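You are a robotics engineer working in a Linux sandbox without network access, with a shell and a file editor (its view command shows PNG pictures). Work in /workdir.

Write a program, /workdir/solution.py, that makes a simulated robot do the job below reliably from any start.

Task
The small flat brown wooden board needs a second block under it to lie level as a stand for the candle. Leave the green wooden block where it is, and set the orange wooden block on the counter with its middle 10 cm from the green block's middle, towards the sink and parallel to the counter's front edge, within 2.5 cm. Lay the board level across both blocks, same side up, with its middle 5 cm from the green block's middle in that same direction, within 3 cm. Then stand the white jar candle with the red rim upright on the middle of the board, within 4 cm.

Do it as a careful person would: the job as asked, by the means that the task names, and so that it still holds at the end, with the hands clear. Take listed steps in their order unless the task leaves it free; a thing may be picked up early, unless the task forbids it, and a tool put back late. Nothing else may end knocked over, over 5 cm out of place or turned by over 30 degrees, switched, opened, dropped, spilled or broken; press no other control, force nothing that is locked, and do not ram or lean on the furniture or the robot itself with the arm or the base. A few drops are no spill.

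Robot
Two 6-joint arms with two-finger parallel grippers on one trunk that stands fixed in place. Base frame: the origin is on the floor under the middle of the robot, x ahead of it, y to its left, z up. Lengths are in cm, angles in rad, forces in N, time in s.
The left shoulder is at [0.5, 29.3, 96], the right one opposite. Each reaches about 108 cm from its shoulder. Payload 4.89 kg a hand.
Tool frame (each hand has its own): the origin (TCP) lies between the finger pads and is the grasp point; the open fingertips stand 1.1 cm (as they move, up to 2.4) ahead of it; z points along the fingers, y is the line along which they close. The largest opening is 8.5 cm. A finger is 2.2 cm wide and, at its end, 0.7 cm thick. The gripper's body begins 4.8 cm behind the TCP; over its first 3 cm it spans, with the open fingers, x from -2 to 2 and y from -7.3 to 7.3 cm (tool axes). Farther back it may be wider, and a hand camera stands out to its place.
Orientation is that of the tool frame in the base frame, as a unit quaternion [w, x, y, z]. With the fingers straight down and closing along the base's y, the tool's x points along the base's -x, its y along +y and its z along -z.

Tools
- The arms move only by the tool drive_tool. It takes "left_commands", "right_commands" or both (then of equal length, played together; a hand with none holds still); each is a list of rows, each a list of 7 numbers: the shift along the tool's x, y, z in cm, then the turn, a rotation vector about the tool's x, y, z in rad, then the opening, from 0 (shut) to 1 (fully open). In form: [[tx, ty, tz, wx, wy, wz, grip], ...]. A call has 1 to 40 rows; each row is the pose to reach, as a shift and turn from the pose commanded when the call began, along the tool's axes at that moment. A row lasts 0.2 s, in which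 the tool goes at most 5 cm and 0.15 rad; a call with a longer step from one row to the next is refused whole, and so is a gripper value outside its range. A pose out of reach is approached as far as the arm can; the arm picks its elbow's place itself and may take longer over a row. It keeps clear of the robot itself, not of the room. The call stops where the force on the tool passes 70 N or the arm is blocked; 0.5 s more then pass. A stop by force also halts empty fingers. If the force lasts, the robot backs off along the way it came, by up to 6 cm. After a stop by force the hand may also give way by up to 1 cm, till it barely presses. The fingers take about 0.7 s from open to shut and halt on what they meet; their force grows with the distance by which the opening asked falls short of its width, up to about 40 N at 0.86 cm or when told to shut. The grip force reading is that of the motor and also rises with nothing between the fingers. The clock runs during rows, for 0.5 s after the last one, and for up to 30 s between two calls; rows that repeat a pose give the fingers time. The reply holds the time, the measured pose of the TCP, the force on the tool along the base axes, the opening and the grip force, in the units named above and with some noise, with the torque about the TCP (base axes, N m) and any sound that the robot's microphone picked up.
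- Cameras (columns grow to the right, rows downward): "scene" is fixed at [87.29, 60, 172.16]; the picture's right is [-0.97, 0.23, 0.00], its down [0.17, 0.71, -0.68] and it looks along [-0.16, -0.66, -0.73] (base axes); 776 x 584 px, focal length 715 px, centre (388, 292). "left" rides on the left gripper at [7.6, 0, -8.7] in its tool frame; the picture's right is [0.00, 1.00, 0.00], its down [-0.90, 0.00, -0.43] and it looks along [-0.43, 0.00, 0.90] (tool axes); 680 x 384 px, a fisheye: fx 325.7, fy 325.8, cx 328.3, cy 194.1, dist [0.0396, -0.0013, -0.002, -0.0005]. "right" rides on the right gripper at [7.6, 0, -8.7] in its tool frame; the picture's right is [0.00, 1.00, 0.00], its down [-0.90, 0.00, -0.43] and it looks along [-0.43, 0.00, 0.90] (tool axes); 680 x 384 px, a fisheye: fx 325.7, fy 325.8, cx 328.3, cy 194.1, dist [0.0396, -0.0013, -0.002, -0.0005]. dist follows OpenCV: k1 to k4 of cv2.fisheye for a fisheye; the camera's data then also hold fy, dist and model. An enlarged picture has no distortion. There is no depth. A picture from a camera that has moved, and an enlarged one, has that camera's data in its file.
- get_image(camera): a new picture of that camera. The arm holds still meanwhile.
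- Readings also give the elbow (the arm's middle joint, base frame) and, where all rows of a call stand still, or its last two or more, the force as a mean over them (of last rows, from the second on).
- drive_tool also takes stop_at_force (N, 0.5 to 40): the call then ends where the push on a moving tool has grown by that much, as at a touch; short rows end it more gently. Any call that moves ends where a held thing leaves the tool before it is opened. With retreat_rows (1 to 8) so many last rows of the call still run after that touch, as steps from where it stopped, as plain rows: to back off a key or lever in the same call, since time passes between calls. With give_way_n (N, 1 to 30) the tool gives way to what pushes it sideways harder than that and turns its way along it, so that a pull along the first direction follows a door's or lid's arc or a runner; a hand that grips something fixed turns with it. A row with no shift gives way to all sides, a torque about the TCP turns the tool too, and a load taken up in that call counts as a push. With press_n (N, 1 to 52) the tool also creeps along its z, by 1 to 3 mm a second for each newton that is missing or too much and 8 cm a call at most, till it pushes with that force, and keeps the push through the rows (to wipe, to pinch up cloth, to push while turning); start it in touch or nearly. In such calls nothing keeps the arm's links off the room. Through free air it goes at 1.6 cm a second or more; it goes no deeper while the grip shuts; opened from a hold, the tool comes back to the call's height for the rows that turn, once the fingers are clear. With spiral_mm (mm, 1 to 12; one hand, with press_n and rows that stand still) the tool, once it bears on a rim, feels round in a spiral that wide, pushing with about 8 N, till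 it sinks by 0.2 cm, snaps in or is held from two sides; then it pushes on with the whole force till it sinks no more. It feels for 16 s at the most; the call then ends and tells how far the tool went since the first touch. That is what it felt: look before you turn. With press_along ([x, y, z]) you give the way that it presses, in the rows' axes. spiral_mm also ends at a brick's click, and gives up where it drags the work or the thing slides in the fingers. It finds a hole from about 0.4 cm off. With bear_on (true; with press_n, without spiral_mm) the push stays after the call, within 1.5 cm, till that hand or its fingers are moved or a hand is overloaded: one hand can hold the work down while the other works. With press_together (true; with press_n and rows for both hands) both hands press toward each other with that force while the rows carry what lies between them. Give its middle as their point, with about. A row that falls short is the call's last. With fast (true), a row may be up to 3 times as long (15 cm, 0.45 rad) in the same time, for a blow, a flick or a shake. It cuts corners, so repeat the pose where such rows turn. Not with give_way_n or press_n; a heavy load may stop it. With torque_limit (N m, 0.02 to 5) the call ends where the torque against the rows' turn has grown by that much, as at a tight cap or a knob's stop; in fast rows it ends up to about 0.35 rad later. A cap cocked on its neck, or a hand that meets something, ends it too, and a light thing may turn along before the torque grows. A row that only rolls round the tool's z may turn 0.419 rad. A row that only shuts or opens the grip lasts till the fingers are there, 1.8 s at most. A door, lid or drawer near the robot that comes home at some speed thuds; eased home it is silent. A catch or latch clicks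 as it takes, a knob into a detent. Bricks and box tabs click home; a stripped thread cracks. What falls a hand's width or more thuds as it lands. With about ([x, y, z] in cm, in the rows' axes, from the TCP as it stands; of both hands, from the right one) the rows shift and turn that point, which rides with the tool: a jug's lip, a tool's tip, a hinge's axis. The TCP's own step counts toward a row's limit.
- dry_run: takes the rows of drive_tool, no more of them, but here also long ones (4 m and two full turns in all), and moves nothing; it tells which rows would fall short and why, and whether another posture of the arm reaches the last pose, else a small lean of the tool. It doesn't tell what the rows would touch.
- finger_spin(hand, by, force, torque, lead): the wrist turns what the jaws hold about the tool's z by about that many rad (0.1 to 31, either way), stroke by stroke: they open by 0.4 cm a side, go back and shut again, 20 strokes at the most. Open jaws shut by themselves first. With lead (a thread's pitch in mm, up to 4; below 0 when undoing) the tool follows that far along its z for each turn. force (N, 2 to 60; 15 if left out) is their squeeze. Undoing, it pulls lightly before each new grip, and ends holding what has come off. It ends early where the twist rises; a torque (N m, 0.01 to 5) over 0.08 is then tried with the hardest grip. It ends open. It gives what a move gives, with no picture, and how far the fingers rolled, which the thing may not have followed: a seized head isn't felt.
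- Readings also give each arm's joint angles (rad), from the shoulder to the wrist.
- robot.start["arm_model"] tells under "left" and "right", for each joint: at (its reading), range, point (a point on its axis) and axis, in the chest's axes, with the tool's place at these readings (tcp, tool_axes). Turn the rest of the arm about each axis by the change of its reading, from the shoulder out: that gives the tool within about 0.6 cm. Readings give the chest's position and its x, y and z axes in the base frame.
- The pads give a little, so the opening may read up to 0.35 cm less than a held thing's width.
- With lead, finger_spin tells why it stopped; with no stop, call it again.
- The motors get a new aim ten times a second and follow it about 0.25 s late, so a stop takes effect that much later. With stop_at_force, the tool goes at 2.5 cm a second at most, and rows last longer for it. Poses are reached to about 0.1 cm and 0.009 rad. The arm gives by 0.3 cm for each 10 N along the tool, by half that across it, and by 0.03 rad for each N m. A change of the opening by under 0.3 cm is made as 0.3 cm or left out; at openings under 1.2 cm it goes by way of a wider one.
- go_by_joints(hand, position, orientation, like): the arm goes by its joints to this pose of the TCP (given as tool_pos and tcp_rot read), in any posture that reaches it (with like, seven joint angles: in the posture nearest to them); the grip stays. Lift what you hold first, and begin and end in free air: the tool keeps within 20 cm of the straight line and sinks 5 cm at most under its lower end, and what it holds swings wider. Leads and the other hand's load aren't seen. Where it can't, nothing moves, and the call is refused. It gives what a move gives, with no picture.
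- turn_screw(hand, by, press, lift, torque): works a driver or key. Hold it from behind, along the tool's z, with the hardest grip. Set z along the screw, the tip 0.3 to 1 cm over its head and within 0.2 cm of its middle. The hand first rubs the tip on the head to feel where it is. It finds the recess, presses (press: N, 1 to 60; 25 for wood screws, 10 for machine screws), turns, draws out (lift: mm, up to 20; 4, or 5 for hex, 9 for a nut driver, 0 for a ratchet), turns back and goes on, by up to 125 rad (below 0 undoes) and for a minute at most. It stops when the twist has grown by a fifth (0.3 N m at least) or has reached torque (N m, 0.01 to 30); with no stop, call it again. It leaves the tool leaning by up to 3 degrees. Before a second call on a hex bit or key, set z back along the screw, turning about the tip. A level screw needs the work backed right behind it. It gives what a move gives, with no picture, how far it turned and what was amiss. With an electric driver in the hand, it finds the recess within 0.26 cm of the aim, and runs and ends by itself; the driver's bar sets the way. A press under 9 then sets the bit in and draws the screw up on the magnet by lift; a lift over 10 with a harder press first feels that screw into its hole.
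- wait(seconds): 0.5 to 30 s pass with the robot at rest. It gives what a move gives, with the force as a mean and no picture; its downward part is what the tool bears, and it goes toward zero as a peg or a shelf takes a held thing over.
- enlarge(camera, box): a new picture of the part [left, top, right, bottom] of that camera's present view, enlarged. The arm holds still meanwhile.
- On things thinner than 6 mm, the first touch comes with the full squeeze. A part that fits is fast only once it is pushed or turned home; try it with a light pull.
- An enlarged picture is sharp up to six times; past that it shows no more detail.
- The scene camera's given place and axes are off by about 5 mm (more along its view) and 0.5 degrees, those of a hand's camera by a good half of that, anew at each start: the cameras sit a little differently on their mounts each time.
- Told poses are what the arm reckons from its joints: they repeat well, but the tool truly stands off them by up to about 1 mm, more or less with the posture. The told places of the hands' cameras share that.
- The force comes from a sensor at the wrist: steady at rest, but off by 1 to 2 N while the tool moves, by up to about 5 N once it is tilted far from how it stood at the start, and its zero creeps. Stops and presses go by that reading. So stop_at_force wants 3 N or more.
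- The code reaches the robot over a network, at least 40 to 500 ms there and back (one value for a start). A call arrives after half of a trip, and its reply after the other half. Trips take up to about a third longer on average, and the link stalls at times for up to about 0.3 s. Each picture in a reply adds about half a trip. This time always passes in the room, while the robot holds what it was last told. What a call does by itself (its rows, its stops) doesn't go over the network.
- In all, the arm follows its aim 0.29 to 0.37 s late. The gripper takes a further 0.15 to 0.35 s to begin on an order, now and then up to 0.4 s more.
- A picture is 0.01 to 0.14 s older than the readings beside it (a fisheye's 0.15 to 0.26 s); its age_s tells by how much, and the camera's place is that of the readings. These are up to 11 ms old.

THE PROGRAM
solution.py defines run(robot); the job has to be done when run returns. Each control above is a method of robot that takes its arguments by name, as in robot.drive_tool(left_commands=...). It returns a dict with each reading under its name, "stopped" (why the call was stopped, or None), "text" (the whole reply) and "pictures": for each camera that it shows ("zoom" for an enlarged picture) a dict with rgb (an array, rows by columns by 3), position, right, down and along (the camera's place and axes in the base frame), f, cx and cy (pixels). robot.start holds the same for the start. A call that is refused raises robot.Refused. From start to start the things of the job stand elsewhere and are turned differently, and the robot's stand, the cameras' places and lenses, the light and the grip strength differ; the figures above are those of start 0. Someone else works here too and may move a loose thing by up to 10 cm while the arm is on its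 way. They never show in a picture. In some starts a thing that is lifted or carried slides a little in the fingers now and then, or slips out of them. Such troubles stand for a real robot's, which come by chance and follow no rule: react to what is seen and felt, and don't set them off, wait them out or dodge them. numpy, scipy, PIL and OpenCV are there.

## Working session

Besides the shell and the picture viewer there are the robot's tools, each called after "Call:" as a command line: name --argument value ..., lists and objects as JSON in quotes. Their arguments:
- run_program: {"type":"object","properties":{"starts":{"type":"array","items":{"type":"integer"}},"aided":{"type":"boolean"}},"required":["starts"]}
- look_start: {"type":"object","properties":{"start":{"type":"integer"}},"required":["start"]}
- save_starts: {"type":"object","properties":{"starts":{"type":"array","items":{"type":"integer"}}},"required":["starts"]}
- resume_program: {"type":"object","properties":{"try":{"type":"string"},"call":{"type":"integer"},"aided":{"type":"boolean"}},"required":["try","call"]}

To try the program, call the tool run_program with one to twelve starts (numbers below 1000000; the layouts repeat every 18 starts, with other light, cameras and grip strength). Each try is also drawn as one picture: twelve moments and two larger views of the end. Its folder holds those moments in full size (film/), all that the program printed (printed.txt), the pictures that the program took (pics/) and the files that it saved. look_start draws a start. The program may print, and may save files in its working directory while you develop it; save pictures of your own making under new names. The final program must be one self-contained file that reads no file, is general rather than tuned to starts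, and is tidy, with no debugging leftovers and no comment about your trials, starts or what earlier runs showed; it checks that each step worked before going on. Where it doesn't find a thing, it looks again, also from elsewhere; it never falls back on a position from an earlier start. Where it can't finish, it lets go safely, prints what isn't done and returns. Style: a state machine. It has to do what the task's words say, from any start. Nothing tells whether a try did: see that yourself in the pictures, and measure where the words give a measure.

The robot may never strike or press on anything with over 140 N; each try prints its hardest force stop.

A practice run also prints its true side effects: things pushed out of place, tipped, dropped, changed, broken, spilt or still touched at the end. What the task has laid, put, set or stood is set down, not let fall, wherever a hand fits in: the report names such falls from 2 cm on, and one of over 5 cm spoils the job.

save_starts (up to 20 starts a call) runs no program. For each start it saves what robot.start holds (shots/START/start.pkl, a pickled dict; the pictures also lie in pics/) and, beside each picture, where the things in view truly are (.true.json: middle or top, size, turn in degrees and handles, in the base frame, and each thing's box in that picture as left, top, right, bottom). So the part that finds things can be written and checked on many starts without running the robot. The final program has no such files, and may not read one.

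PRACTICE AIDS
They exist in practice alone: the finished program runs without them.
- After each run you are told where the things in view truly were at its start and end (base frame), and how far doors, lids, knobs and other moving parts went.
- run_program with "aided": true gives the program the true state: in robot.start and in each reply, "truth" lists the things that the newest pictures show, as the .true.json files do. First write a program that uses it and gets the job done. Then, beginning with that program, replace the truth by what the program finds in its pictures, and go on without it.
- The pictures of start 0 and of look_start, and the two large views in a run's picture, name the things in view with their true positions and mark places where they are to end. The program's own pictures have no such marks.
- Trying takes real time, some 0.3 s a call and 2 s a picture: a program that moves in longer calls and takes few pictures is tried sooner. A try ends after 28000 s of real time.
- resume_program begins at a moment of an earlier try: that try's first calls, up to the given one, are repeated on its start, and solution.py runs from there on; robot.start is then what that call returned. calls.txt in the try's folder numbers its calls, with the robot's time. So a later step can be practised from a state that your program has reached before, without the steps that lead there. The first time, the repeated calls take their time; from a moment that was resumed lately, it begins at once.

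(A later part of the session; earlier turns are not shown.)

```bash
cd /workdir && cat src/c_arm.py
```

```text
# ---------------------------------------------------------------- the arms

class Hand:
    """One arm with its gripper: where it can go, how much room it takes, and the calls that move it."""

    def __init__(self, robot, name):
        self.robot, self.name = robot, name
        self.side = 1 if name == "left" else -1
        self.home = make_pose((40, 42 * self.side, 120), 0.0, 0.0)
        self.opening = FULL_WIDTH
        self.note(robot.start)
        heading = math.atan2(-self.axes[0, 1], self.axes[1, 1])
        self.pose = make_pose(self.position, heading, math.asin(self.axes[:, 2] @ direction(heading)))

        model, turning = robot.start["arm_model"][name], [0, 1, 3, 4, 5, 6]
        points, axes, self.limits = (np.array(model[key])[turning] for key in ("point", "axis", "range"))
        wrist = points[4] + axes[4] * ((points[5] - points[4]) @ axes[4])
        self.shoulder = points[0] + robot.start["chest position"]
        self.offset = (wrist - points[0]) @ axes[1]
        self.upper_arm, self.forearm, self.link = (
            norm(np.cross(end - start, axes[1])) for start, end in zip(points[1:4], [points[2], points[3], wrist]))
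        self.length = norm(model["tcp"] - wrist)

    def note(self, reply):
        self.position = np.array(reply[f"{self.name}_tool_pos"], float)
        self.axes = Rotation.from_quat(np.roll(reply[f"{self.name}_tcp_rot"], -1)).as_matrix()
        self.width = reply[f"{self.name}_gripper_width"]

    def posture(self, poses):
        """Joint angles, spare reach, and points along the arm.

        A rolled hand is held with the wrist flipped, which keeps the forearm above the counter.
        """
        axes, flipped = tool_axes(poses), poses[:, 5] != 0
        wrist = poses[:, :3] - self.length * axes[..., 2]
        x, y, _ = (wrist - self.shoulder).T
        pan = np.arctan2(y, x) - np.arcsin(np.clip(self.offset / np.hypot(x, y), -1, 1))
        ahead = np.stack([np.cos(pan), np.sin(pan), 0 * pan], -1)
        across = np.cross(UP, ahead)
        link = np.cross(axes[..., 2], across) * np.where(flipped, -1, 1)[:, None]
        link /= np.maximum(np.linalg.norm(link, axis=1, keepdims=True), 1e-9)
        knuckle = wrist - self.link * link

        def angle(vector, cosine_axis, sine_axis):
            return np.arctan2((vector * sine_axis).sum(-1), (vector * cosine_axis).sum(-1))

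        span = np.linalg.norm(np.cross(knuckle - self.shoulder, across), axis=1)
        upper, fore = self.upper_arm, self.forearm
        bend = np.arccos(np.clip((span ** 2 - upper ** 2 - fore ** 2) / (2 * upper * fore), -1, 1))
        lift = angle(knuckle - self.shoulder, UP, ahead) - np.arctan2(fore * np.sin(bend), upper + fore * np.cos(bend))
        pitch = lift + bend + angle(link, ahead, UP)
        swing = math.pi / 2 + self.side * angle(axes[..., 2], np.cross(across, link), across)
        twist = pan - poses[:, 3] + poses[:, 5] - math.pi * flipped
        twist += wrap(angle(link, -axes[..., 0], axes[..., 1]) - twist)
        middle = self.limits[3].mean()
        joints = np.stack([-self.side * pan, lift, bend, middle + wrap(pitch - middle), wrap(swing),
                           -self.side * twist], -1)
        to_limit = np.minimum(joints - self.limits[:, 0], self.limits[:, 1] - joints).min(1)
        spare = np.minimum(20 * (to_limit - 0.12), 3 * (upper + fore - 0.5 - span))

        elbow = self.shoulder + upper * (np.sin(lift)[:, None] * ahead + np.cos(lift)[:, None] * UP)
        forearm = np.linspace(elbow, knuckle - self.offset * across, 5)[2:]
        return joints, spare, np.stack([*forearm, knuckle - 2 * link, wrist - 2 * axes[..., 2]], 1)

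    def bulk(self, poses, width, load=()):
        """Spheres that cover the hand, its load and the arm: centres and radii, and the spare reach."""
        finger = [(width / 2 + 0.4, fingertip(width) - 1.1, 1.1), (width / 2 + 0.7, -1.3, 1.2),
                  (width / 3 + 2.2, -3.8, 1.5), (width / 9 + 4.2, -6.9, 2.0), (1.5, -6.9, 2.1)]
        spheres = np.array([*((0, sign * y, z, radius) for y, z, radius in finger for sign in (-1, 1)),
                            (*CAMERA, 2.2), (5, 0, -11, 2.2), (-4, 0, -8.5, 2.5), (0, 0, -12, 4.3), (0, 0, -19, 4.3),
                            *((*point, 0) for point in load)])
        _, spare, arm = self.posture(poses)
        centres = poses[:, None, :3] + spheres[:, :3] @ tool_axes(poses).transpose(0, 2, 1)
        return np.hstack([centres, arm]), np.append(spheres[:, 3], [5.0] * arm.shape[1]), spare

    def drive(self, *poses, step=3.0, **options):
        """Go through the poses, by step a row.  Tells whether the hand got there without being stopped."""
        way = subdivide([self.pose, *poses], step)
        way = np.vstack([way, way[-1:]])
        for first in range(0, len(way) - 1, 40):
            part = way[first:first + 41]
            turns = Rotation.from_matrix(self.axes.T @ tool_axes(part)).as_rotvec()
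            rows = np.column_stack([(part[:, :3] - self.position) @ self.axes, turns,
                                    np.full(len(part), self.opening / FULL_WIDTH)])
            reply = self.robot.drive_tool(**{f"{self.name}_commands": rows[1:].tolist()}, **options)
            self.note(reply)
            passed = subdivide(part, step, 0.02)
            nearest = Rotation.from_matrix(self.axes.T @ tool_axes(passed)).magnitude().argmin()
            self.pose = make_pose(self.position, *(passed[nearest] if reply["stopped"] else part[-1])[3:])
            if reply["stopped"]:
                return False
        return True

    def move(self, *poses, step=3.0):
        if not self.drive(*poses, step=step) or norm(self.position - poses[-1][:3]) > 1.5:
            raise Setback(f"the {self.name} hand was held up on its way")

    def feel(self, pose, force, step=0.5):
        """Go slowly towards the pose until the hand meets something; tells whether it did."""
        return not self.drive(pose, step=step, stop_at_force=force)

    def grip(self, *openings):
        """Set the fingers to one opening after the other."""
        rows = [[0, 0, 0, 0, 0, 0, opening / FULL_WIDTH] for opening in (*openings, openings[-1])]
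        self.opening = openings[-1]
        self.note(self.robot.drive_tool(**{f"{self.name}_commands": rows}))

    def flip_to(self, pose):
        """Change the wrist's posture, in free air."""
        joints = self.posture(pose[None])[0][0]
        self.note(self.robot.go_by_joints(
            hand=self.name, position=pose[:3].tolist(), like=np.insert(joints, 2, 0).tolist(),
            orientation=np.roll(Rotation.from_matrix(tool_axes(pose)).as_quat(), 1).tolist()))
        if Rotation.from_matrix(self.axes.T @ tool_axes(pose)).magnitude() > 0.1:
            raise Setback(f"the {self.name} wrist did not turn over")
        self.pose = make_pose(self.position, *pose[3:])


@dataclass
class Grasp:
    """A thing, and the pose in which a hand takes hold of it."""
    hand: Hand
    pose: np.ndarray
    thing: Thing

    def bring(self, foot, yaw):
        """The hand's pose that puts the thing at that place."""
        swing = wrap(yaw - self.thing.yaw, math.pi)
        position = foot + turn(swing) @ (self.pose[:3] - self.thing.foot)
        return make_pose(position, self.pose[3] + swing, *self.pose[4:])

    def carried(self, poses):
        """Where the thing's foot is at these poses of the hand."""
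        return poses[..., :3] + tool_axes(poses) @ ((self.thing.foot - self.pose[:3]) @ tool_axes(self.pose))

    def load(self):
        """The thing's outline in the tool frame."""
        return (self.thing.skin() - self.pose[:3]) @ tool_axes(self.pose)


class Room:
    """What is known of the counter and the things on it, and ways for a hand between them."""

    def __init__(self):
        self.edge = None
        self.things = {}

    def clearance(self, hand, poses, width, grasp=None, touching=()):
        """For each pose, the room to spare beyond the safety margins; negative where it won't do."""
        centres, radii, spare = hand.bulk(np.asarray(poses), width, grasp.load() if grasp else ())
        depth, z = self.edge.depth(centres), centres[..., 2]
        gaps = np.minimum(10 * (box_distance(-depth, z - COUNTER_Z) - radii + 0.01),
                          box_distance(CABINET_DEPTH - depth, CABINET_Z - z) - radii - 2.5)
        for name, thing in self.things.items():
            if name not in touching and not (grasp and name == grasp.thing.name):
                gaps = np.minimum(gaps, thing.distance(centres) - radii - 0.8)
        return np.minimum(gaps.min(1), spare)

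    def route(self, hand, goal, grasp=None):
        """The cheapest way to the goal: short, well clear of things and, with a load, low over the counter."""
        start, width = hand.pose, max(hand.width, hand.opening)
        least = min(0.0, *self.clearance(hand, [start, goal], width, grasp)) - 0.05
        lowest = min(start[2], goal[2])

        def toll(poses):
            room = self.clearance(hand, poses, width, grasp)
            risk = np.maximum(2.5 - room, 0)
            if grasp:
                risk += 0.6 * (poses[:, 2] - lowest) + np.maximum(7 - self.edge.depth(grasp.carried(poses)), 0)
            return np.where(room < least, np.inf, 1 + risk)

        def length(step):
            return np.linalg.norm(step * [1, 1, 1, 10, 10, 10], axis=-1) + 1e-6

        def expense(poses):
            poses = subdivide(poses, 1.0)
            tolls = toll(poses)
            return length(np.diff(poses, axis=0)) @ (tolls[1:] + tolls[:-1]) / 2

        if expense([start, goal]) < 1.3 * length(goal - start):
            return [goal]
        low, high = np.minimum(start, goal), np.maximum(start, goal)
        spans = (np.arange(min(low[0], 42), high[0] + 4, 3), np.arange(low[1] - 18, high[1] + 19, 3),
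                 np.arange(lowest, 122, 4))
        ticks = [np.unique([*span, start[i], goal[i]]) for i, span in enumerate(spans)]
        shares = np.linspace(0, 1, 1 + math.ceil(np.abs(goal - start)[3:].sum() / 0.6))
        lattice = np.stack(np.meshgrid(*ticks, shares, indexing="ij"), -1)
        index = np.arange(lattice[..., 0].size).reshape(lattice.shape[:-1])
        lattice = lattice.reshape(-1, 4)
        nodes = np.hstack([lattice[:, :3], start[3:] + lattice[:, 3:] * (goal - start)[3:]])
        tolls = toll(nodes)
        tails, heads = (np.concatenate([np.delete(index, end, axis).ravel() for axis in range(4)]) for end in (-1, 0))
        costs = length(nodes[heads] - nodes[tails]) * (tolls[heads] + tolls[tails])
        usable = np.isfinite(costs)
        graph = coo_matrix((costs[usable], (tails[usable], heads[usable])), (len(nodes),) * 2)
        node, target = length(nodes - start).argmin(), length(nodes - goal).argmin()
        following = dijkstra(graph, directed=False, indices=target, return_predecessors=True)[1]
        steps = [start]
        while node != target:
            node = following[node]
            if node < 0:
                raise Setback(f"the {hand.name} hand has no free way")
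            steps.append(nodes[node])

        # Straighten the lattice's staircase wherever that comes cheaper.
        way, here = [], 0
        pieces = [min(expense(pair), 10 * length(pair[1] - pair[0])) for pair in zip(steps, steps[1:])]
        while here < len(steps) - 1:
            here = next(far for far in range(len(steps) - 1, here, -1)
                        if far == here + 1 or expense([steps[here], steps[far]]) <= 1.01 * sum(pieces[here:far]))
            way.append(steps[here])
        return way or [goal]
```

```bash
cd /workdir && cat src/d_job.py
```

```text
# ----------------------------------------------------------------- the job

class Job:
    """The state machine.  Each state is a method that returns the next state, or None at the end."""

    def __init__(self, robot):
        self.robot = robot
        self.left, self.right = self.hands = Hand(robot, "left"), Hand(robot, "right")
        self.room = Room()
        self.things = self.room.things
        self.grasp = None
        self.astray = None
        self.done = []

    def run(self):
        state, visits = self.survey, Counter()
        while state and visits[state.__name__] < MAX_VISITS:
            visits[state.__name__] += 1
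            try:
                state = state()
            except (Setback, self.robot.Refused) as trouble:
                print(f"{state.__name__}: {trouble}")
                state = self.recover
        self.finish()

    # Looking.

    def look(self, camera, *wanted):
        """Take a picture and return the wanted things that it shows.  Notes others that have been moved."""
        view, found = View(self.robot.get_image(camera=camera)["pictures"][camera]), {}
        for name in SIZE:
            known = self.things.get(name)
            if self.grasp and name == self.grasp.thing.name and name not in wanted:
                continue
            bases = [known.foot[2]] if known else []
            if name in wanted and known and gap(known.foot, view.eye) < 25:
                bases = BASES[name]
            sightings = [view.find(name, base, self.room.edge, known.foot) for base in bases]
            if name in wanted and not any(sightings):
                sightings = [view.find(name, COUNTER_Z, self.room.edge)]
            thing = max(filter(None, sightings), key=lambda sighting: sighting.seen, default=None)
            if thing and name in wanted and thing.seen > 0.6:
                found[name] = self.things[name] = thing
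            elif thing and known and thing.seen > 0.85 and gap(thing.foot, known.foot) > 2.5:
                self.things[name] = thing
        return found

    def look_around(self, *wanted):
        """Search the whole counter, from more places for as long as something is missing."""
        found = self.look("scene", *wanted)
        for along, swing in ((22, 0.0), (40, -0.5), (8, 0.4)):
            for hand in self.hands:
                edge = self.room.edge
                self.travel(hand, make_pose(edge.place(0, along * hand.side, 122),
                                            edge.heading + swing * hand.side, 0.3))
                found |= self.look(hand.name, *wanted)
            if len(found) == len(wanted):
                return
        raise Setback("not found: " + ", ".join(name for name in wanted if name not in found))

    def viewpoint(self, thing, tried):
        """The hand and pose for a close, steep and open view of the thing, away from those tried."""
        target = at_height(thing.foot, thing.top)
        heading, lean, distance = np.array(list(itertools.product(
            np.radians(range(-210, 211, 30)), (-0.9, -0.7, -0.5, -0.3, 0.0, 0.25, 0.5), (17, 24, 32)))).T
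        poses = np.column_stack([np.zeros((len(lean), 3)), heading, lean, 0 * lean])
        axes = tool_axes(poses)
        sights = axes @ [-math.sin(0.3), 0, math.cos(0.3)]
        eyes = target - distance[:, None] * sights
        poses[:, :3] = eyes - axes @ CAMERA
        costs = 4 * np.abs(lean + 0.3) + np.abs(distance - 24) / 5
        lines = np.linspace(eyes[:, None], thing.corners() + (thing.top - thing.foot[2]) * UP, 12)
        for other in self.things.values():
            if other.top > thing.top:
                costs += 2 * (other.distance(lines) < 0).any(0).sum(1)
        for pose in tried:
            costs += 5 * (np.linalg.norm((poses - pose) * [1, 1, 1, 10, 10, 0], axis=1) < 14)
        options = []
        for hand in self.hands:
            room = self.room.clearance(hand, poses, FULL_WIDTH)
            total = (costs + 0.6 * np.abs(poses[:, 3] - hand.pose[3]) + 0.02 * gap(hand.pose, target)
                     + 0.3 * np.maximum(3 - room, 0) + np.where(room < 0, np.inf, 0))
            options.append((total.min(), hand, poses[total.argmin()]))
        return best(options, f"no view of the {thing.name}")

    def locate(self, name):
        """Measure the thing from close by; if it isn't there, look from elsewhere and then everywhere."""
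        tried = []
        for attempt in range(6):
            if attempt in (2, 4):
                self.look_around(name)
            aim = self.things[name]
            hand, pose = self.viewpoint(aim, tried)
            self.travel(hand, pose)
            hand.grip(FULL_WIDTH)
            if not self.look(hand.name, name):
                tried.append(pose)
            elif gap(self.things[name].foot, aim.foot) < 4:
                return self.things[name]
        raise Setback(f"the {name} can't be made out")

    def has_moved(self, hand, thing):
        """A last look before touching the thing."""
        seen = self.look(hand.name, thing.name).get(thing.name, thing)
        if gap(seen.foot, thing.foot) > 1.2 or abs(wrap(seen.yaw - thing.yaw, math.pi)) > 0.15:
            return True
        self.things[thing.name] = thing
        return False

    # Moving.

    def travel(self, hand, goal):
        """Bring the hand to a pose in free air, with the other one out of its way."""
        if goal is not hand.home:
            self.park(self.right if hand is self.left else self.left)
        if hand.pose[5] != goal[5]:
            edge = self.room.edge
            stations = [make_pose(edge.place(-17.5, 15, 114), edge.heading, 0.5),
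                        make_pose(edge.place(-11.5, 19, 110), edge.heading, LEVEL, LEVEL)]
            before, after = stations if goal[5] else stations[::-1]
            self.travel(hand, before)
            hand.flip_to(after)
        grasp = self.grasp if self.grasp and self.grasp.hand is hand else None
        hand.move(*self.room.route(hand, goal, grasp), step=2.0 if grasp else 3.5)
        if grasp:
            self.check_hold()

    def park(self, hand):
        if norm(hand.pose - hand.home) > 1.5:
            self.travel(hand, hand.home)

    def is_holding(self):
        narrowest, widest = HOLDING_WIDTH[self.grasp.thing.name]
        return narrowest < self.grasp.hand.width < widest

    def check_hold(self):
        if not self.is_holding():
            raise Setback(f"the {self.grasp.thing.name} is not in the fingers")

    def close_on(self, hand, thing):
        hand.grip(0.0)
        self.grasp = Grasp(hand, hand.pose, thing)
        self.check_hold()

    def lift(self):
        self.grasp.hand.move(shifted(self.grasp.hand.pose, CARRY_LIFT * UP), step=0.75)
        self.check_hold()

    def release(self, base):
        """Open gently, note where the thing should now be, and withdraw."""
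        grasp, self.grasp = self.grasp, None
        hand, thing = grasp.hand, grasp.thing
        self.things[thing.name] = Thing(thing.name, at_height(grasp.carried(hand.pose), base),
                                        thing.yaw + hand.pose[3] - grasp.pose[3])
        wide = max(RELEASE_WIDTH[thing.name], hand.width + 1)
        hand.grip(*np.linspace(hand.width + 0.8, min(wide, FULL_WIDTH), 5))
        self.withdraw(hand, HOVER[thing.name])

    def withdraw(self, hand, rise=5.0):
        away = -6.5 * direction(hand.pose[3]) if hand.pose[5] else rise * UP
        hand.drive(shifted(hand.pose, away), step=1.0)

    # Where things belong.

    def block_goal(self):
        return self.things["green"].foot + BLOCK_OFFSET * self.room.edge.sinkward

    def board_goal(self):
        """Beside the green block as asked, and over the line that joins the blocks."""
        edge, green = self.room.edge, self.things["green"].foot
        middle = (green + self.things["orange"].foot) / 2
        return edge.place(edge.depth(middle), edge.along(green) + BOARD_OFFSET, BLOCK_TOP)

    def candle_goal(self):
        """On the board's middle, but over the blocks, where the board can't tip."""
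        edge = self.room.edge
        return edge.place(edge.depth(self.board_goal()), edge.along(self.things["board"].foot), STAND_TOP)

    def overhang(self, board):
        """How far the board's near end stands out over what it lies on."""
        edge = self.room.edge
        front = 0.0
        if board.foot[2] > COUNTER_Z:
            front = min(edge.depth(self.things[name].corners()).min() for name in ("green", "orange"))
        return front - edge.depth(board.foot) + SIZE["board"][0] / 2

    # The states.

    def survey(self):
        """Find the counter's edge and the four things."""
        views = [View(picture) for picture in self.robot.start["pictures"].values()]
        for hand in (None, *self.hands):
            if hand:
                hand.move(make_pose(hand.position, 0.0, 0.4))
                views = [View(self.robot.get_image(camera=hand.name)["pictures"][hand.name])]
            self.room.edge = next(filter(None, map(View.find_edge, views)), None)
            if self.room.edge:
                break
        else:
            raise Setback("the counter's edge was not found")
        self.look("scene", *SIZE)
        edges, sightings = [], []
        for hand in self.hands:
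            edge = self.room.edge
            hand.move(*self.room.route(hand, make_pose(edge.place(0, 22 * hand.side, 122), edge.heading, 0.3)))
            views.append(View(self.robot.get_image(camera=hand.name)["pictures"][hand.name]))
            edges.append(views[-1].find_edge())
        if any(edges):
            edges = list(filter(None, edges))
            self.room.edge = Edge(np.mean([edge.point for edge in edges], 0), np.mean([edge.heading for edge in edges]))
        for name in SIZE:
            sightings = [view.find(name, COUNTER_Z, self.room.edge) for view in views[-2:]]
            thing = max(filter(None, sightings), key=lambda sighting: sighting.seen, default=None)
            if thing and thing.seen > 0.6:
                self.things[name] = thing
        if len(self.things) < len(SIZE):
            self.look_around(*(name for name in SIZE if name not in self.things))
        return self.inspect_blocks

    def inspect_blocks(self):
        self.done = []
        self.locate("green")
        orange = self.things["orange"]
        if gap(orange.foot, self.block_goal()) < 5:
            orange = self.locate("orange")
        askew = abs(wrap(orange.yaw - self.room.edge.heading - math.pi / 2, math.pi))
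        if gap(orange.foot, self.block_goal()) > TOLERANCE["orange"] or askew > 0.25:
            return self.take_block
        self.done = ["orange"]
        return self.inspect_board

    def plan_block(self, block):
        """A grasp that also serves to set the block down: at its goal or, out of reach, as near as can be."""
        edge, options = self.room.edge, []
        for hand, half_turns, skew, lean in itertools.product(
                self.hands, (-1, 0, 1), (0, -0.5, 0.5), (0, -0.2, 0.2, -0.4, 0.4, -0.55, 0.55)):
            yaw = block.yaw + half_turns * math.pi + skew
            pose = make_pose(at_height(block.foot, COUNTER_Z + 2.6 + 0.5 * abs(lean)), yaw, lean)
            room = self.room.clearance(hand, [shifted(pose, z * UP) for z in (0.7, 5)], 7.2, touching=["orange"])
            if room.min() < 0:
                continue
            grasp = Grasp(hand, pose, replace(block, yaw=yaw))
            for shortfall in (0, 4, 7, 10, 13, 16, 20):
                foot = self.block_goal() - shortfall * edge.inward
                there = grasp.bring(foot, edge.heading + math.pi / 2)
                spare = self.room.clearance(hand, [shifted(there, z * UP) for z in (0.7, 5)], 6.8, touching=["orange"])
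                if spare.min() > 0:
                    cost = (shortfall + 3 * abs(lean) + 8 * abs(skew) + 0.3 * abs(yaw - hand.pose[3])
                            + 0.01 * gap(hand.pose, pose) + max(2 - room.min(), 0) + max(1 - spare.min(), 0))
                    options.append((cost, grasp, shortfall))
                    break
        return best(options, "no way to take the orange block")

    def take_block(self):
        edge, block = self.room.edge, self.things["orange"]
        grasp, self.shortfall = self.plan_block(block)
        to_go = self.block_goal() - block.foot
        if self.shortfall and abs(to_go @ edge.sinkward) < 1.3 and 0 < to_go @ edge.inward < self.shortfall + 2:
            return self.push_block
        hand = grasp.hand
        hand.grip(FULL_WIDTH if abs(wrap(grasp.pose[3] - block.yaw, math.pi)) > 0.1 else 7.2)
        self.travel(hand, shifted(grasp.pose, 5 * UP))
        seen = self.look(hand.name, "orange").get("orange") or self.locate("orange")
        if gap(seen.foot, block.foot) > 1.5 or abs(wrap(seen.yaw - block.yaw, math.pi)) > 0.2 \
                or gap(hand.pose, grasp.pose) > 1:
            return self.take_block
        pose = grasp.pose + [*(seen.foot - block.foot), wrap(seen.yaw - block.yaw, math.pi), 0, 0]
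        hand.move(shifted(pose, 4.5 * UP), step=1.0)
        if hand.feel(pose, 6) and hand.pose[2] > pose[2] + 0.7:
            raise Setback("the fingers met something above the orange block")
        self.close_on(hand, replace(seen, yaw=hand.pose[3]))
        held = self.look(hand.name, "orange").get("orange")
        if held and gap(held.foot, hand.pose) < 5:
            axis = direction(hand.pose[3])
            self.grasp.thing = replace(held, foot=at_height(
                hand.position + axis * ((held.foot - hand.position) @ axis), COUNTER_Z))
        self.lift()
        return self.set_block

    def set_block(self):
        edge, hand = self.room.edge, self.grasp.hand
        pose = self.grasp.bring(self.block_goal() - self.shortfall * edge.inward, edge.heading + math.pi / 2)
        self.travel(hand, shifted(pose, CARRY_LIFT * UP))
        hand.feel(shifted(pose, -0.5 * UP), 5, step=0.3)
        self.check_hold()
        self.release(COUNTER_Z)
        return self.inspect_blocks

    def push_block(self):
        """Slide the block the last of the way with two fingertips, which reach farther than a grasp."""
        edge, block, options = self.room.edge, self.things["orange"], []
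        for hand, lean in itertools.product(self.hands, (0.5, 0.7, 0.85)):
            nose = SIZE["orange"][1] / 2 + fingertip(PAIR_WIDTH) * math.sin(lean) + 1.1 * math.cos(lean)
            start, end = (make_pose(edge.place(depth - nose, edge.along(block.foot), COUNTER_Z + 2.8), edge.heading, lean)
                          for depth in (edge.depth(block.foot) - 2, edge.depth(self.block_goal())))
            room = self.room.clearance(hand, subdivide([shifted(start, 5 * UP), start, end, shifted(end, 5 * UP)], 2),
                                       PAIR_WIDTH, touching=["orange"]).min()
            if room > 0:
                options.append((lean + max(2 - room, 0), hand, start, end))
        hand, start, end = best(options, "no way to push the orange block")
        hand.grip(PAIR_WIDTH)
        self.travel(hand, shifted(start, 5 * UP))
        if self.has_moved(hand, block):
            return self.inspect_blocks
        if hand.feel(start, 6) or hand.feel(end, 10):
            raise Setback("the orange block could not be pushed")
        hand.move(shifted(end, -edge.inward), step=0.5)
        self.things["orange"] = replace(block, foot=self.block_goal())
        self.withdraw(hand)
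        return self.inspect_blocks

    def inspect_board(self):
        self.done = ["orange"]
        was_laid = self.things["board"].foot[2] > COUNTER_Z
        board = self.locate("board")
        if board.foot[2] > COUNTER_Z:
            if gap(board.foot, self.board_goal()) > TOLERANCE["board"]:
                return self.take_board
            self.done = ["orange", "board"]
            return self.inspect_candle
        if was_laid:
            return self.inspect_blocks
        return self.take_board if self.overhang(board) > OVERHANG - 1 else self.draw_board

    def draw_board(self):
        """Hook two fingertips behind the board and draw it along its length, out over the edge."""
        edge, board, hand, options = self.room.edge, self.things["board"], self.left, []
        yaw = edge.heading + wrap(board.yaw - edge.heading, math.pi)
        length, _, thickness = SIZE["board"]
        stroke = (OVERHANG - self.overhang(board)) / math.cos(yaw - edge.heading)
        for lean in (0.0, 0.2, 0.35, 0.5, 0.65):
            corner = tool_axes(make_pose(UP, yaw, lean)) @ [1.1, 0, fingertip(PAIR_WIDTH)]
            behind = length / 2 + (thickness - 0.5) * math.tan(lean)
            grasp = Grasp(hand, make_pose(board.foot + behind * direction(yaw) + 0.4 * UP - corner, yaw, lean), board)
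            start, end = (shifted(grasp.pose, distance * direction(yaw)) for distance in (1.3, -stroke))
            room = min(self.room.clearance(hand, [shifted(start, 4 * UP), start], PAIR_WIDTH, touching=["board"]).min(),
                       self.room.clearance(hand, subdivide([grasp.pose, end], 1.5), PAIR_WIDTH, grasp).min())
            if room > -0.5:
                options.append((lean + 4 * max(-room, 0), grasp, start, end))
        grasp, start, end = best(options, "no way to draw the board")
        hand.grip(PAIR_WIDTH)
        self.travel(hand, shifted(start, 4 * UP))
        if self.has_moved(hand, board):
            return self.inspect_board
        if hand.feel(start, 5) and hand.pose[2] > start[2] + 0.4:
            raise Setback("the fingers met something behind the board")
        blocked = hand.feel(end, 15)
        self.things["board"] = replace(board, foot=at_height(grasp.carried(hand.pose), COUNTER_Z))
        hand.move(shifted(hand.pose, 0.8 * direction(yaw)), step=0.8)
        self.withdraw(hand)
        if blocked:
            raise Setback("the board would not slide")
        return self.inspect_board

    def take_board(self):
        """Take the board by its faces, where it stands out over the edge or over the blocks."""
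        board, hand = self.things["board"], self.left
        yaw = self.room.edge.heading + wrap(board.yaw - self.room.edge.heading, math.pi)
        bite = min(self.overhang(board) - 0.9, 3.6)
        spot = board.foot + (bite - fingertip(0) - SIZE["board"][0] / 2) * direction(yaw) + SIZE["board"][2] / 2 * UP
        flat = make_pose(spot, yaw, LEVEL, LEVEL)
        pose = flat if board.foot[2] == COUNTER_Z else flat + [0, 0, 1.4, 0, -BOARD_TILT, 0]
        ready = shifted(pose, -(bite + 2.5) * direction(yaw))
        hand.grip(RELEASE_WIDTH["board"])
        self.travel(hand, shifted(ready, 12 * UP))
        if self.has_moved(hand, board):
            return self.inspect_board
        self.travel(hand, ready)
        if hand.feel(pose, 6):
            raise Setback("the fingers met something in front of the board")
        self.close_on(hand, board)
        self.grasp.pose = make_pose(at_height(hand.position, flat[2]), *flat[3:])
        self.lift()
        return self.lay_board

    def lay_board(self):
        hand, options = self.left, []
        for swing in (0, -0.1, 0.1, -0.2, 0.2, -0.35, 0.35, -0.5, 0.5):
            pose = self.grasp.bring(self.board_goal(), self.room.edge.heading + swing) + [0, 0, 1.3, 0, -BOARD_TILT, 0]
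            room = self.room.clearance(hand, [pose, shifted(pose, -6.5 * direction(pose[3]))], RELEASE_WIDTH["board"],
                                       touching=["board", "green", "orange"]).min()
            if room > 0:
                options.append((4 * abs(swing) + max(1.5 - room, 0), pose))
        pose, = best(options, "no room to lay the board")
        self.travel(hand, shifted(pose, 2 * UP))
        hand.feel(pose, 4, step=0.25)
        self.check_hold()
        self.release(BLOCK_TOP)
        return self.inspect_board

    def inspect_candle(self):
        self.done = ["orange", "board"]
        was_stood = self.things["candle"].foot[2] > COUNTER_Z
        candle = self.locate("candle")
        if candle.foot[2] == COUNTER_Z:
            return self.inspect_board if was_stood else self.take_candle
        if gap(candle.foot, self.things["board"].foot) > TOLERANCE["candle"]:
            return self.take_candle
        self.done = ["orange", "board", "candle"]
        return None

    def take_candle(self):
        """Take the jar by its wall, on the side of the sink and as deep as the gripper's body allows."""
        candle, options = self.things["candle"], []
        for hand, heading, lean in itertools.product(self.hands, (0, -0.3, 0.3, -0.6, 0.6), (0.35, 0.5, 0.65, 0.8)):
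            bite = min(2.0, 4.8 * math.cos(lean) - 2 * math.sin(lean) - 0.5)
            spot = at_height(candle.foot + turn(heading) @ [0.5, 5.0, 0], candle.top - bite)
            grasp = Grasp(hand, make_pose(spot, heading, lean), candle)
            room = self.room.clearance(hand, [shifted(grasp.pose, z * UP) for z in (0, 3, 6)], 4.2, touching=["candle"])
            for swing in (0, -0.4, 0.4):
                there = grasp.bring(self.candle_goal(), swing)
                spare = self.room.clearance(hand, [shifted(there, z * UP) for z in (0, 3, 6)], 4.2, touching=["candle"])
                least = min(room.min(), spare.min())
                if least > 0:
                    options.append((2 * lean + abs(heading) + abs(swing) + 0.01 * gap(hand.pose, spot)
                                    + max(3 - least, 0), grasp, swing))
        grasp, self.swing = best(options, "no way to carry the candle")
        hand = grasp.hand
        hand.grip(RELEASE_WIDTH["candle"])
        self.travel(hand, shifted(grasp.pose, 6 * UP))
        if self.has_moved(hand, candle):
            return self.inspect_candle
        if hand.feel(grasp.pose, 5):
            raise Setback("the fingers met something above the candle")
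        self.close_on(hand, candle)
        self.lift()
        return self.stand_candle

    def stand_candle(self):
        hand, pose = self.grasp.hand, self.grasp.bring(self.candle_goal(), self.swing)
        self.travel(hand, shifted(pose, 2.5 * UP))
        touched = hand.feel(shifted(pose, -0.9 * UP), 5, step=0.3)
        self.check_hold()
        if not touched:
            raise Setback("the board did not take the candle's weight")
        self.release(STAND_TOP)
        return self.inspect_candle

    def recover(self):
        """Free the hands, find what was being handled, and go on from the last step that still holds."""
        if len(self.things) < len(SIZE):
            return self.survey
        name = self.grasp.thing.name if self.grasp else None
        self.free_hands()
        if name:
            self.locate(name)
        if self.things["candle"].foot[2] > COUNTER_Z:
            return self.inspect_candle
        return self.inspect_board if self.things["board"].foot[2] > COUNTER_Z else self.inspect_blocks

    def free_hands(self):
        """Put a held thing back where it came from, and draw the hands out of any contact."""
        grasp = self.grasp
        if grasp and self.is_holding():
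            try:
                self.travel(grasp.hand, shifted(grasp.pose, CARRY_LIFT * UP))
            except Setback as trouble:
                print(f"putting back: {trouble}")
            if self.is_holding():
                grasp.hand.feel(shifted(grasp.hand.pose, (grasp.pose[2] - 0.5 - grasp.hand.pose[2]) * UP), 5, step=0.3)
        if grasp:
            self.release(grasp.thing.foot[2] if gap(grasp.hand.pose, grasp.pose) < 3 else COUNTER_Z)
        for hand in self.hands:
            if self.room.clearance(hand, [hand.pose], hand.width)[0] < 1:
                self.withdraw(hand)

    def finish(self):
        """Clear the hands and say what is left undone."""
        try:
            if self.room.edge:
                self.free_hands()
                for hand in self.hands:
                    self.park(hand)
        except (Setback, self.robot.Refused) as trouble:
            print(f"finish: {trouble}")
        steps = {"orange": "set the orange block", "board": "lay the board", "candle": "stand the candle"}
        missing = [step for name, step in steps.items() if name not in self.done]
        print("Not done: " + ", ".join(missing) + "." if missing else "The job is done.")


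def best(options, complaint):
    """The rest of the option whose first item, its cost, is least."""
    cost, *choice = min(options, key=lambda option: option[0], default=[np.inf])
    if not np.isfinite(cost):
        raise Setback(complaint)
    return choice


def run(robot):
    Job(robot).run()
```

```bash
cd /workdir && cat dev/lg.sh dev/debug.py dev/fake.py dev/util.py; ls runs; dev/lg.sh runs/009_start2 | head -150
```

```text
#!/bin/sh
# lg.sh folder [first_call [last_call]] : compact log; truth only when it changes
python3 - "$@" <<'P'
import sys,re
a=sys.argv; lo=int(a[2]) if len(a)>2 else 0; hi=int(a[3]) if len(a)>3 else 9999
n=0; seen=set(); out=[]
for l in open(f'/workdir/runs/{a[1]}/log.txt'):
    l=l.rstrip(); m=re.match(r'(\d+) ',l)
    if m: n=int(m[1])
    if 'TRUE' in l:
        if l in seen: continue
        seen.add(l); l='      T'+l[10:]
    l=re.sub(r' \| green.*| M \[[^]]*\]|np.float64| gf [\d.]+| \(\d\.\ds\)|; the commanded.*| hand\)|drive ','',l)
    for x,y in (('building brick','brick'),('butter dish lid','board'),('jar candle','candle'),(', ',' '),("{'stop_at_force': ",'{'),('the force on the tool changed by as much as was asked','touch'),('STOP stopped in ','STOP '),('.0 ',' '),('.0]',']')): l=l.replace(x,y)
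    if lo<=n<=hi: print(l[:230])
P


# ---- development logging
import time as _time, traceback as _tb
_log = open("log.txt", "w")
def _L(*a): print(*a, file=_log, flush=True)
def _r(v, n=1): return [round(float(x), n) for x in v]
class _Spy:
    def __init__(s, r): s._r = r; s.start = r.start; s.Refused = r.Refused; s.n = 0; s.t = 0; s.truth = None
    def __getattr__(s, name):
        def call(**kw):
            s.n += 1
            try: rep = getattr(s._r, name)(**kw)
            except s.Refused as e:
                _L(s.n, name, "REFUSED", e); raise
            s.t = rep.get("time_s", s.t)
            if name == "get_image":
                T = rep.get("truth") or []
                if isinstance(T, dict): T = T.get("things", [])
                _L(s.n, "t", s.t, "image", kw["camera"], "eye", _r(rep["pictures"][kw["camera"]]["position"]),
                   *[f"\n      TRUE {t['name']} {t.get('centre')} yaw {t.get('yaw')} tilt {t.get('tilt')}" for t in T if t["name"] in ("building brick", "butter dish lid", "jar candle")])
            else:
                h = kw.get("hand") or ("left" if "left_commands" in kw else "right")
                o = {k: v for k, v in kw.items() if k in ("stop_at_force", "press_n")}
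                _L(s.n, "t", s.t, name[:5], h, len(kw.get(h + "_commands", [])), o or "", "p", rep[h + "_tool_pos"], "F", rep[h + "_contact_force"], "M", rep[h + "_moment"],
                   "w", rep[h + "_gripper_width"], "gf", rep[h + "_gripper_force"], "STOP " + str(rep["stopped"]) if rep["stopped"] else "",
                   *[l for l in rep["text"].split("\n") if "sound" in l.lower() or "short" in l.lower()])
            return rep
        return call
def _wrap(cls, name, after):
    f = getattr(cls, name)
    def g(self, *a, **k):
        t = _time.process_time()
        try: out = f(self, *a, **k)
        except Setback as e:
            _L("   SETBACK in", name, e); raise
        after(self, a, out, _time.process_time() - t); return out
    g.__name__ = name; setattr(cls, name, g)
def _show(t): return f"{t.name} {_r(t.foot, 2)} yaw {math.degrees(t.yaw):.0f} seen {t.seen:.2f}"
_wrap(Job, "look", lambda s, a, o, t: _L("   look", a, "->", "; ".join(map(_show, o.values())), f"({t:.1f}s)"))
_wrap(Room, "route", lambda s, a, o, t: _L("   route", a[0].name, *[_r(p) for p in o], f"({t:.1f}s)"))
_seq = []
for _n in "survey inspect_blocks take_block set_block push_block inspect_board draw_board take_board lay_board inspect_candle take_candle stand_candle recover".split():
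    def _mk(n):
        f = getattr(Job, n)
        def g(self):
            _L("STATE", n, "|", "; ".join(map(_show, self.things.values())), "| edge", self.room.edge and (_r(self.room.edge.point, 2), round(self.room.edge.heading, 3))); _seq.append(n)
            return f(self)
        g.__name__ = n; setattr(Job, n, g)
    _mk(_n)
def run(robot):
    spy = _Spy(robot)
    try: Job(spy).run()
    except Exception:
        _L(_tb.format_exc()); raise
    finally: _L("END", spy.t, spy.n, " ".join(_seq))
"""Kinematic stand-in for logic tests.  usage: fake.py first last [perturb]"""
import sys,os,time
os.chdir('/tmp'); sys.path.insert(0,'/workdir/dev')
from util import *
exec(''.join(open(f'/workdir/src/{n}.py').read() for n in ('a_head','b_vision','c_arm','d_job'))+open('/workdir/dev/debug.py').read())
class Fake:
    class Refused(Exception): pass
    def __init__(s,k,perturb):
        s.start=dict(start(k%18)); T=truthof(k); s.rng=np.random.default_rng(k); s.c=T['counter']
        s.edge=Edge(np.array([T['counter'][0]-21.5,0,91]),0.)
        s.T={n:Thing(n,at_height(T[n],91),0. if n in('board','candle') else math.pi/2) for n in SIZE}
        s.p={h:np.array(s.start[h+'_tool_pos']) for h in('left','right')}; s.R={h:np.diag([-1.,1,-1]) for h in s.p}; s.w={h:8.5 for h in s.p}
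        s.held=None; s.t=0; s.minroom=9; s.pert=[n for n in('orange','board','candle') if perturb and s.rng.random()<0.6]; s.moved=[]
    def reply(s,stopped=None):
        r={'stopped':stopped,'text':'','time_s':round(s.t,1)}
        for h in s.p:
            r|={h+'_tool_pos':s.p[h].round(2).tolist(),h+'_tcp_rot':np.roll(Rotation.from_matrix(s.R[h]).as_quat(),1),h+'_gripper_width':s.w[h],h+'_contact_force':0,h+'_moment':0,h+'_gripper_force':0}
        return r
    def get_image(s,camera):
        eye=np.array([87,60,172.]) if camera=='scene' else s.p[camera]+s.R[camera]@CAMERA
        return s.reply()|{'pictures':{camera:{'position':eye}}}
    def go_by_joints(s,hand,position,orientation,like):
        s.p[hand]=np.array(position); s.R[hand]=Rotation.from_quat(np.roll(orientation,-1)).as_matrix(); s.t+=5; return s.reply()
    def disturb(s,h):
        for n in list(s.pert):
            t=s.T[n]
            if norm(s.p[h]-t.foot-UP*SIZE[n][2])<12 and not s.held:
                s.pert.remove(n)
                for _ in range(100):
                    new=replace(t,foot=t.foot+direction(s.rng.uniform(0,6.3))*s.rng.uniform(5,10),yaw=t.yaw+s.rng.uniform(-.4,.4))
                    k=new.skin()-s.c
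                    if all(o.distance(new.skin()).min()>0.7 and new.distance(o.skin()).min()>0.7 for m,o in s.T.items() if m!=n) and k[:,0].min()>-21 and k[:,1].max()<50 and not ((k[:,0]>13)&(k[:,1]<-3)).any() and k[:,1].min()>-37:
                        s.T[n]=new; s.moved.append((n,(new.foot-s.c)[:2].round(0).tolist())); break
    def drive_tool(s,stop_at_force=None,press_n=None,press_along=None,**kw):
        (h,rows),=kw.items(); h=h.split('_')[0]; p0,R0=s.p[h].copy(),s.R[h].copy(); assert 1<=len(rows)<=40
        prev=np.zeros(6); s.t+=.5
        if press_n: s.attach(h,'board')
        for r in np.array(rows):
            assert norm(r[:3]-prev[:3])<=5 and (Rotation.from_rotvec(prev[3:]).inv()*Rotation.from_rotvec(r[3:6])).magnitude()<=.15 and 0<=r[6]<=1,r
            prev=r[:6]; s.t+=.2
            s.p[h]=p0+R0@r[:3]; s.R[h]=R0@Rotation.from_rotvec(r[3:6]).as_matrix(); w=r[6]*8.5
            if not stop_at_force: s.disturb(h)
            if s.held and s.held[0]==h:
                _,n,off,ax=s.held; a=s.R[h]@ax; s.T[n]=Thing(n,s.p[h]+s.R[h]@off,math.atan2(a[1],a[0]))
                if not press_n and w>s.w[h]+.3:
                    t=s.T[n]; base=91 if n=='orange' or gap(t.foot,s.T['green'].foot)>9 else BASES[n][1]
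                    if abs(t.foot[2]-base)>1: print('DROP',n,t.foot)
                    s.T[n]=replace(t,foot=at_height(t.foot,base)); s.held=None; s.w[h]=w
                elif stop_at_force and n=='candle' and s.T[n].foot[2]<(96.2 if gap(s.T[n].foot,s.T['board'].foot)<6 else 91): return s.reply('force')
            else:
                s.w[h]=w
                if w==0:
                    for n,wd in(('orange',4),('board',1.3),('candle',1.16)):
                        if abs(s.T[n].distance(s.p[h]))<2.1: s.attach(h,n); s.w[h]=wd; break
                elif stop_at_force==5 and s.T['board'].distance(s.p[h])<2.15 and s.R[h][2,2]<-.5: return s.reply('force')
                elif stop_at_force==15:
                    t=s.T['board']; a=direction(t.yaw); lean=math.acos(min(1,-s.R[h][2,2])); c=s.p[h]+s.R[h]@[1.1,0,2.0]
                    s.T['board']=replace(t,foot=t.foot+a*min(0,(c-t.foot)@a-8.7-0.8*math.tan(lean)))
                elif stop_at_force==10:
                    t=s.T['orange']; s.T['orange']=replace(t,foot=np.array([max(t.foot[0],s.p[h][0]+4.1),t.foot[1],91]))
        if press_n: s.held=None; s.T['board'].foot[2]=91
        return s.reply()
    def attach(s,h,n): s.held=(h,n,(s.T[n].foot-s.p[h])@s.R[h],direction(s.T[n].yaw)@s.R[h])
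class View:
    def __init__(s,p): s.eye=np.array(p['position'])
    def find_edge(s): return F.edge
    def find(s,name,base,edge,near=None):
        t=F.T[name]
        if abs(t.foot[2]-base)>1 or (near is not None and gap(near,t.foot)>15): return None
        return Thing(name,at_height(t.foot+F.rng.normal(0,.15,3),base),0. if name=='candle' else wrap(t.yaw+F.rng.normal(0,.01),math.pi))
for k in range(int(sys.argv[1]),int(sys.argv[2])+1):
    F=Fake(k,len(sys.argv)>3); t=time.time(); print(k,end=' '); run(F)
    g=F.T['green'].foot
    print('   ',*[f"{n} {(F.T[n].foot-g).round(1)}" for n in('orange','board','candle')],f'T {F.t:.0f} cpu {time.time()-t:.0f}',len(_seq),'push'*('push_block' in _seq),F.moved or ''); _seq.clear()
import json,pickle,cv2,numpy as np
def start(s): return pickle.load(open(f'/workdir/shots/{s}/start.pkl','rb'))
def things(s):
    seen={}
    for c in ['scene','left','right']:
        for t in json.load(open(f'/workdir/shots/{s}/pics/000_{c}.true.json'))['things']: seen.setdefault(t['name'],t)
    return seen
def loadpic(path):
    path=path.rsplit('.',1)[0]
    d=json.load(open(path+'.json'))
    d={k:(np.array(v) if isinstance(v,list) else v) for k,v in d.items()}
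    d['rgb']=cv2.imread(path+'.png')[...,::-1].copy(); return d
def tri(L):
    A=np.zeros((3,3));b=np.zeros(3)
    for o,d in L:
        M=np.eye(3)-np.outer(d,d);A+=M;b+=M@o
    p=np.linalg.solve(A,b); return p.round(1),[round(float(np.linalg.norm(np.cross(p-o,d))),1) for o,d in L]
import glob,os
GREEN={0:(88.7,-13.3),1:(78.4,-8.1),2:(100.0,-10.3),3:(76.3,0.0),4:(88.6,-23.0),5:(83.2,-12.0),6:(88.1,8.3),7:(70.8,-3.0),9:(83.7,-6.6),12:(74.4,-14.9),15:(85.3,-1.0),16:(73.7,3.4),17:(90.0,-8.5)}
def truthof(s):
    T={}
    for t in json.load(open(f'/workdir/shots/{s%18}/pics/000_scene.true.json'))['things']: T.setdefault(t['name'],t)
    o={'orange':T['building brick']['centre'],'board':T['butter dish lid']['centre'],'candle':T['jar candle']['centre'],'counter':T['toaster counter']['top']}
    if s%18 in GREEN: o['green']=[*GREEN[s%18],93]
    return {k:np.array(v,float) for k,v in o.items()}
def dataset(kinds='sh'):
    if 's' in kinds:
        for s in range(58): yield f's{s}',start(s)['pictures']['scene'],truthof(s)
    if 'h' in kinds:
        for f in sorted(glob.glob('/workdir/runs/007_start*/views.pkl')):
            s=int(f.split('start')[1].split('/')[0])
            for i,(p,t) in enumerate(pickle.load(open(f,'rb'))): yield f'h{s}_{i}',p,truthof(s)
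GREEN.update({8:(79.9,-5.5),10:(87.4,-9.9),11:(78.3,-18.2),13:(90.1,-9.5),14:(90.6,1.8)})
002_start7
003_start7
004_start7
007_start0
007_start1
007_start12
007_start15
007_start16
007_start17
007_start2
007_start3
007_start4
007_start5
007_start6
007_start9
008_start0
008_start7
009_start0
009_start2
009_start6Traceback (most recent call last):
  File "<stdin>", line 4, in <module>
FileNotFoundError: [Errno 2] No such file or directory: '/workdir/runs/runs/009_start2/log.txt'
```

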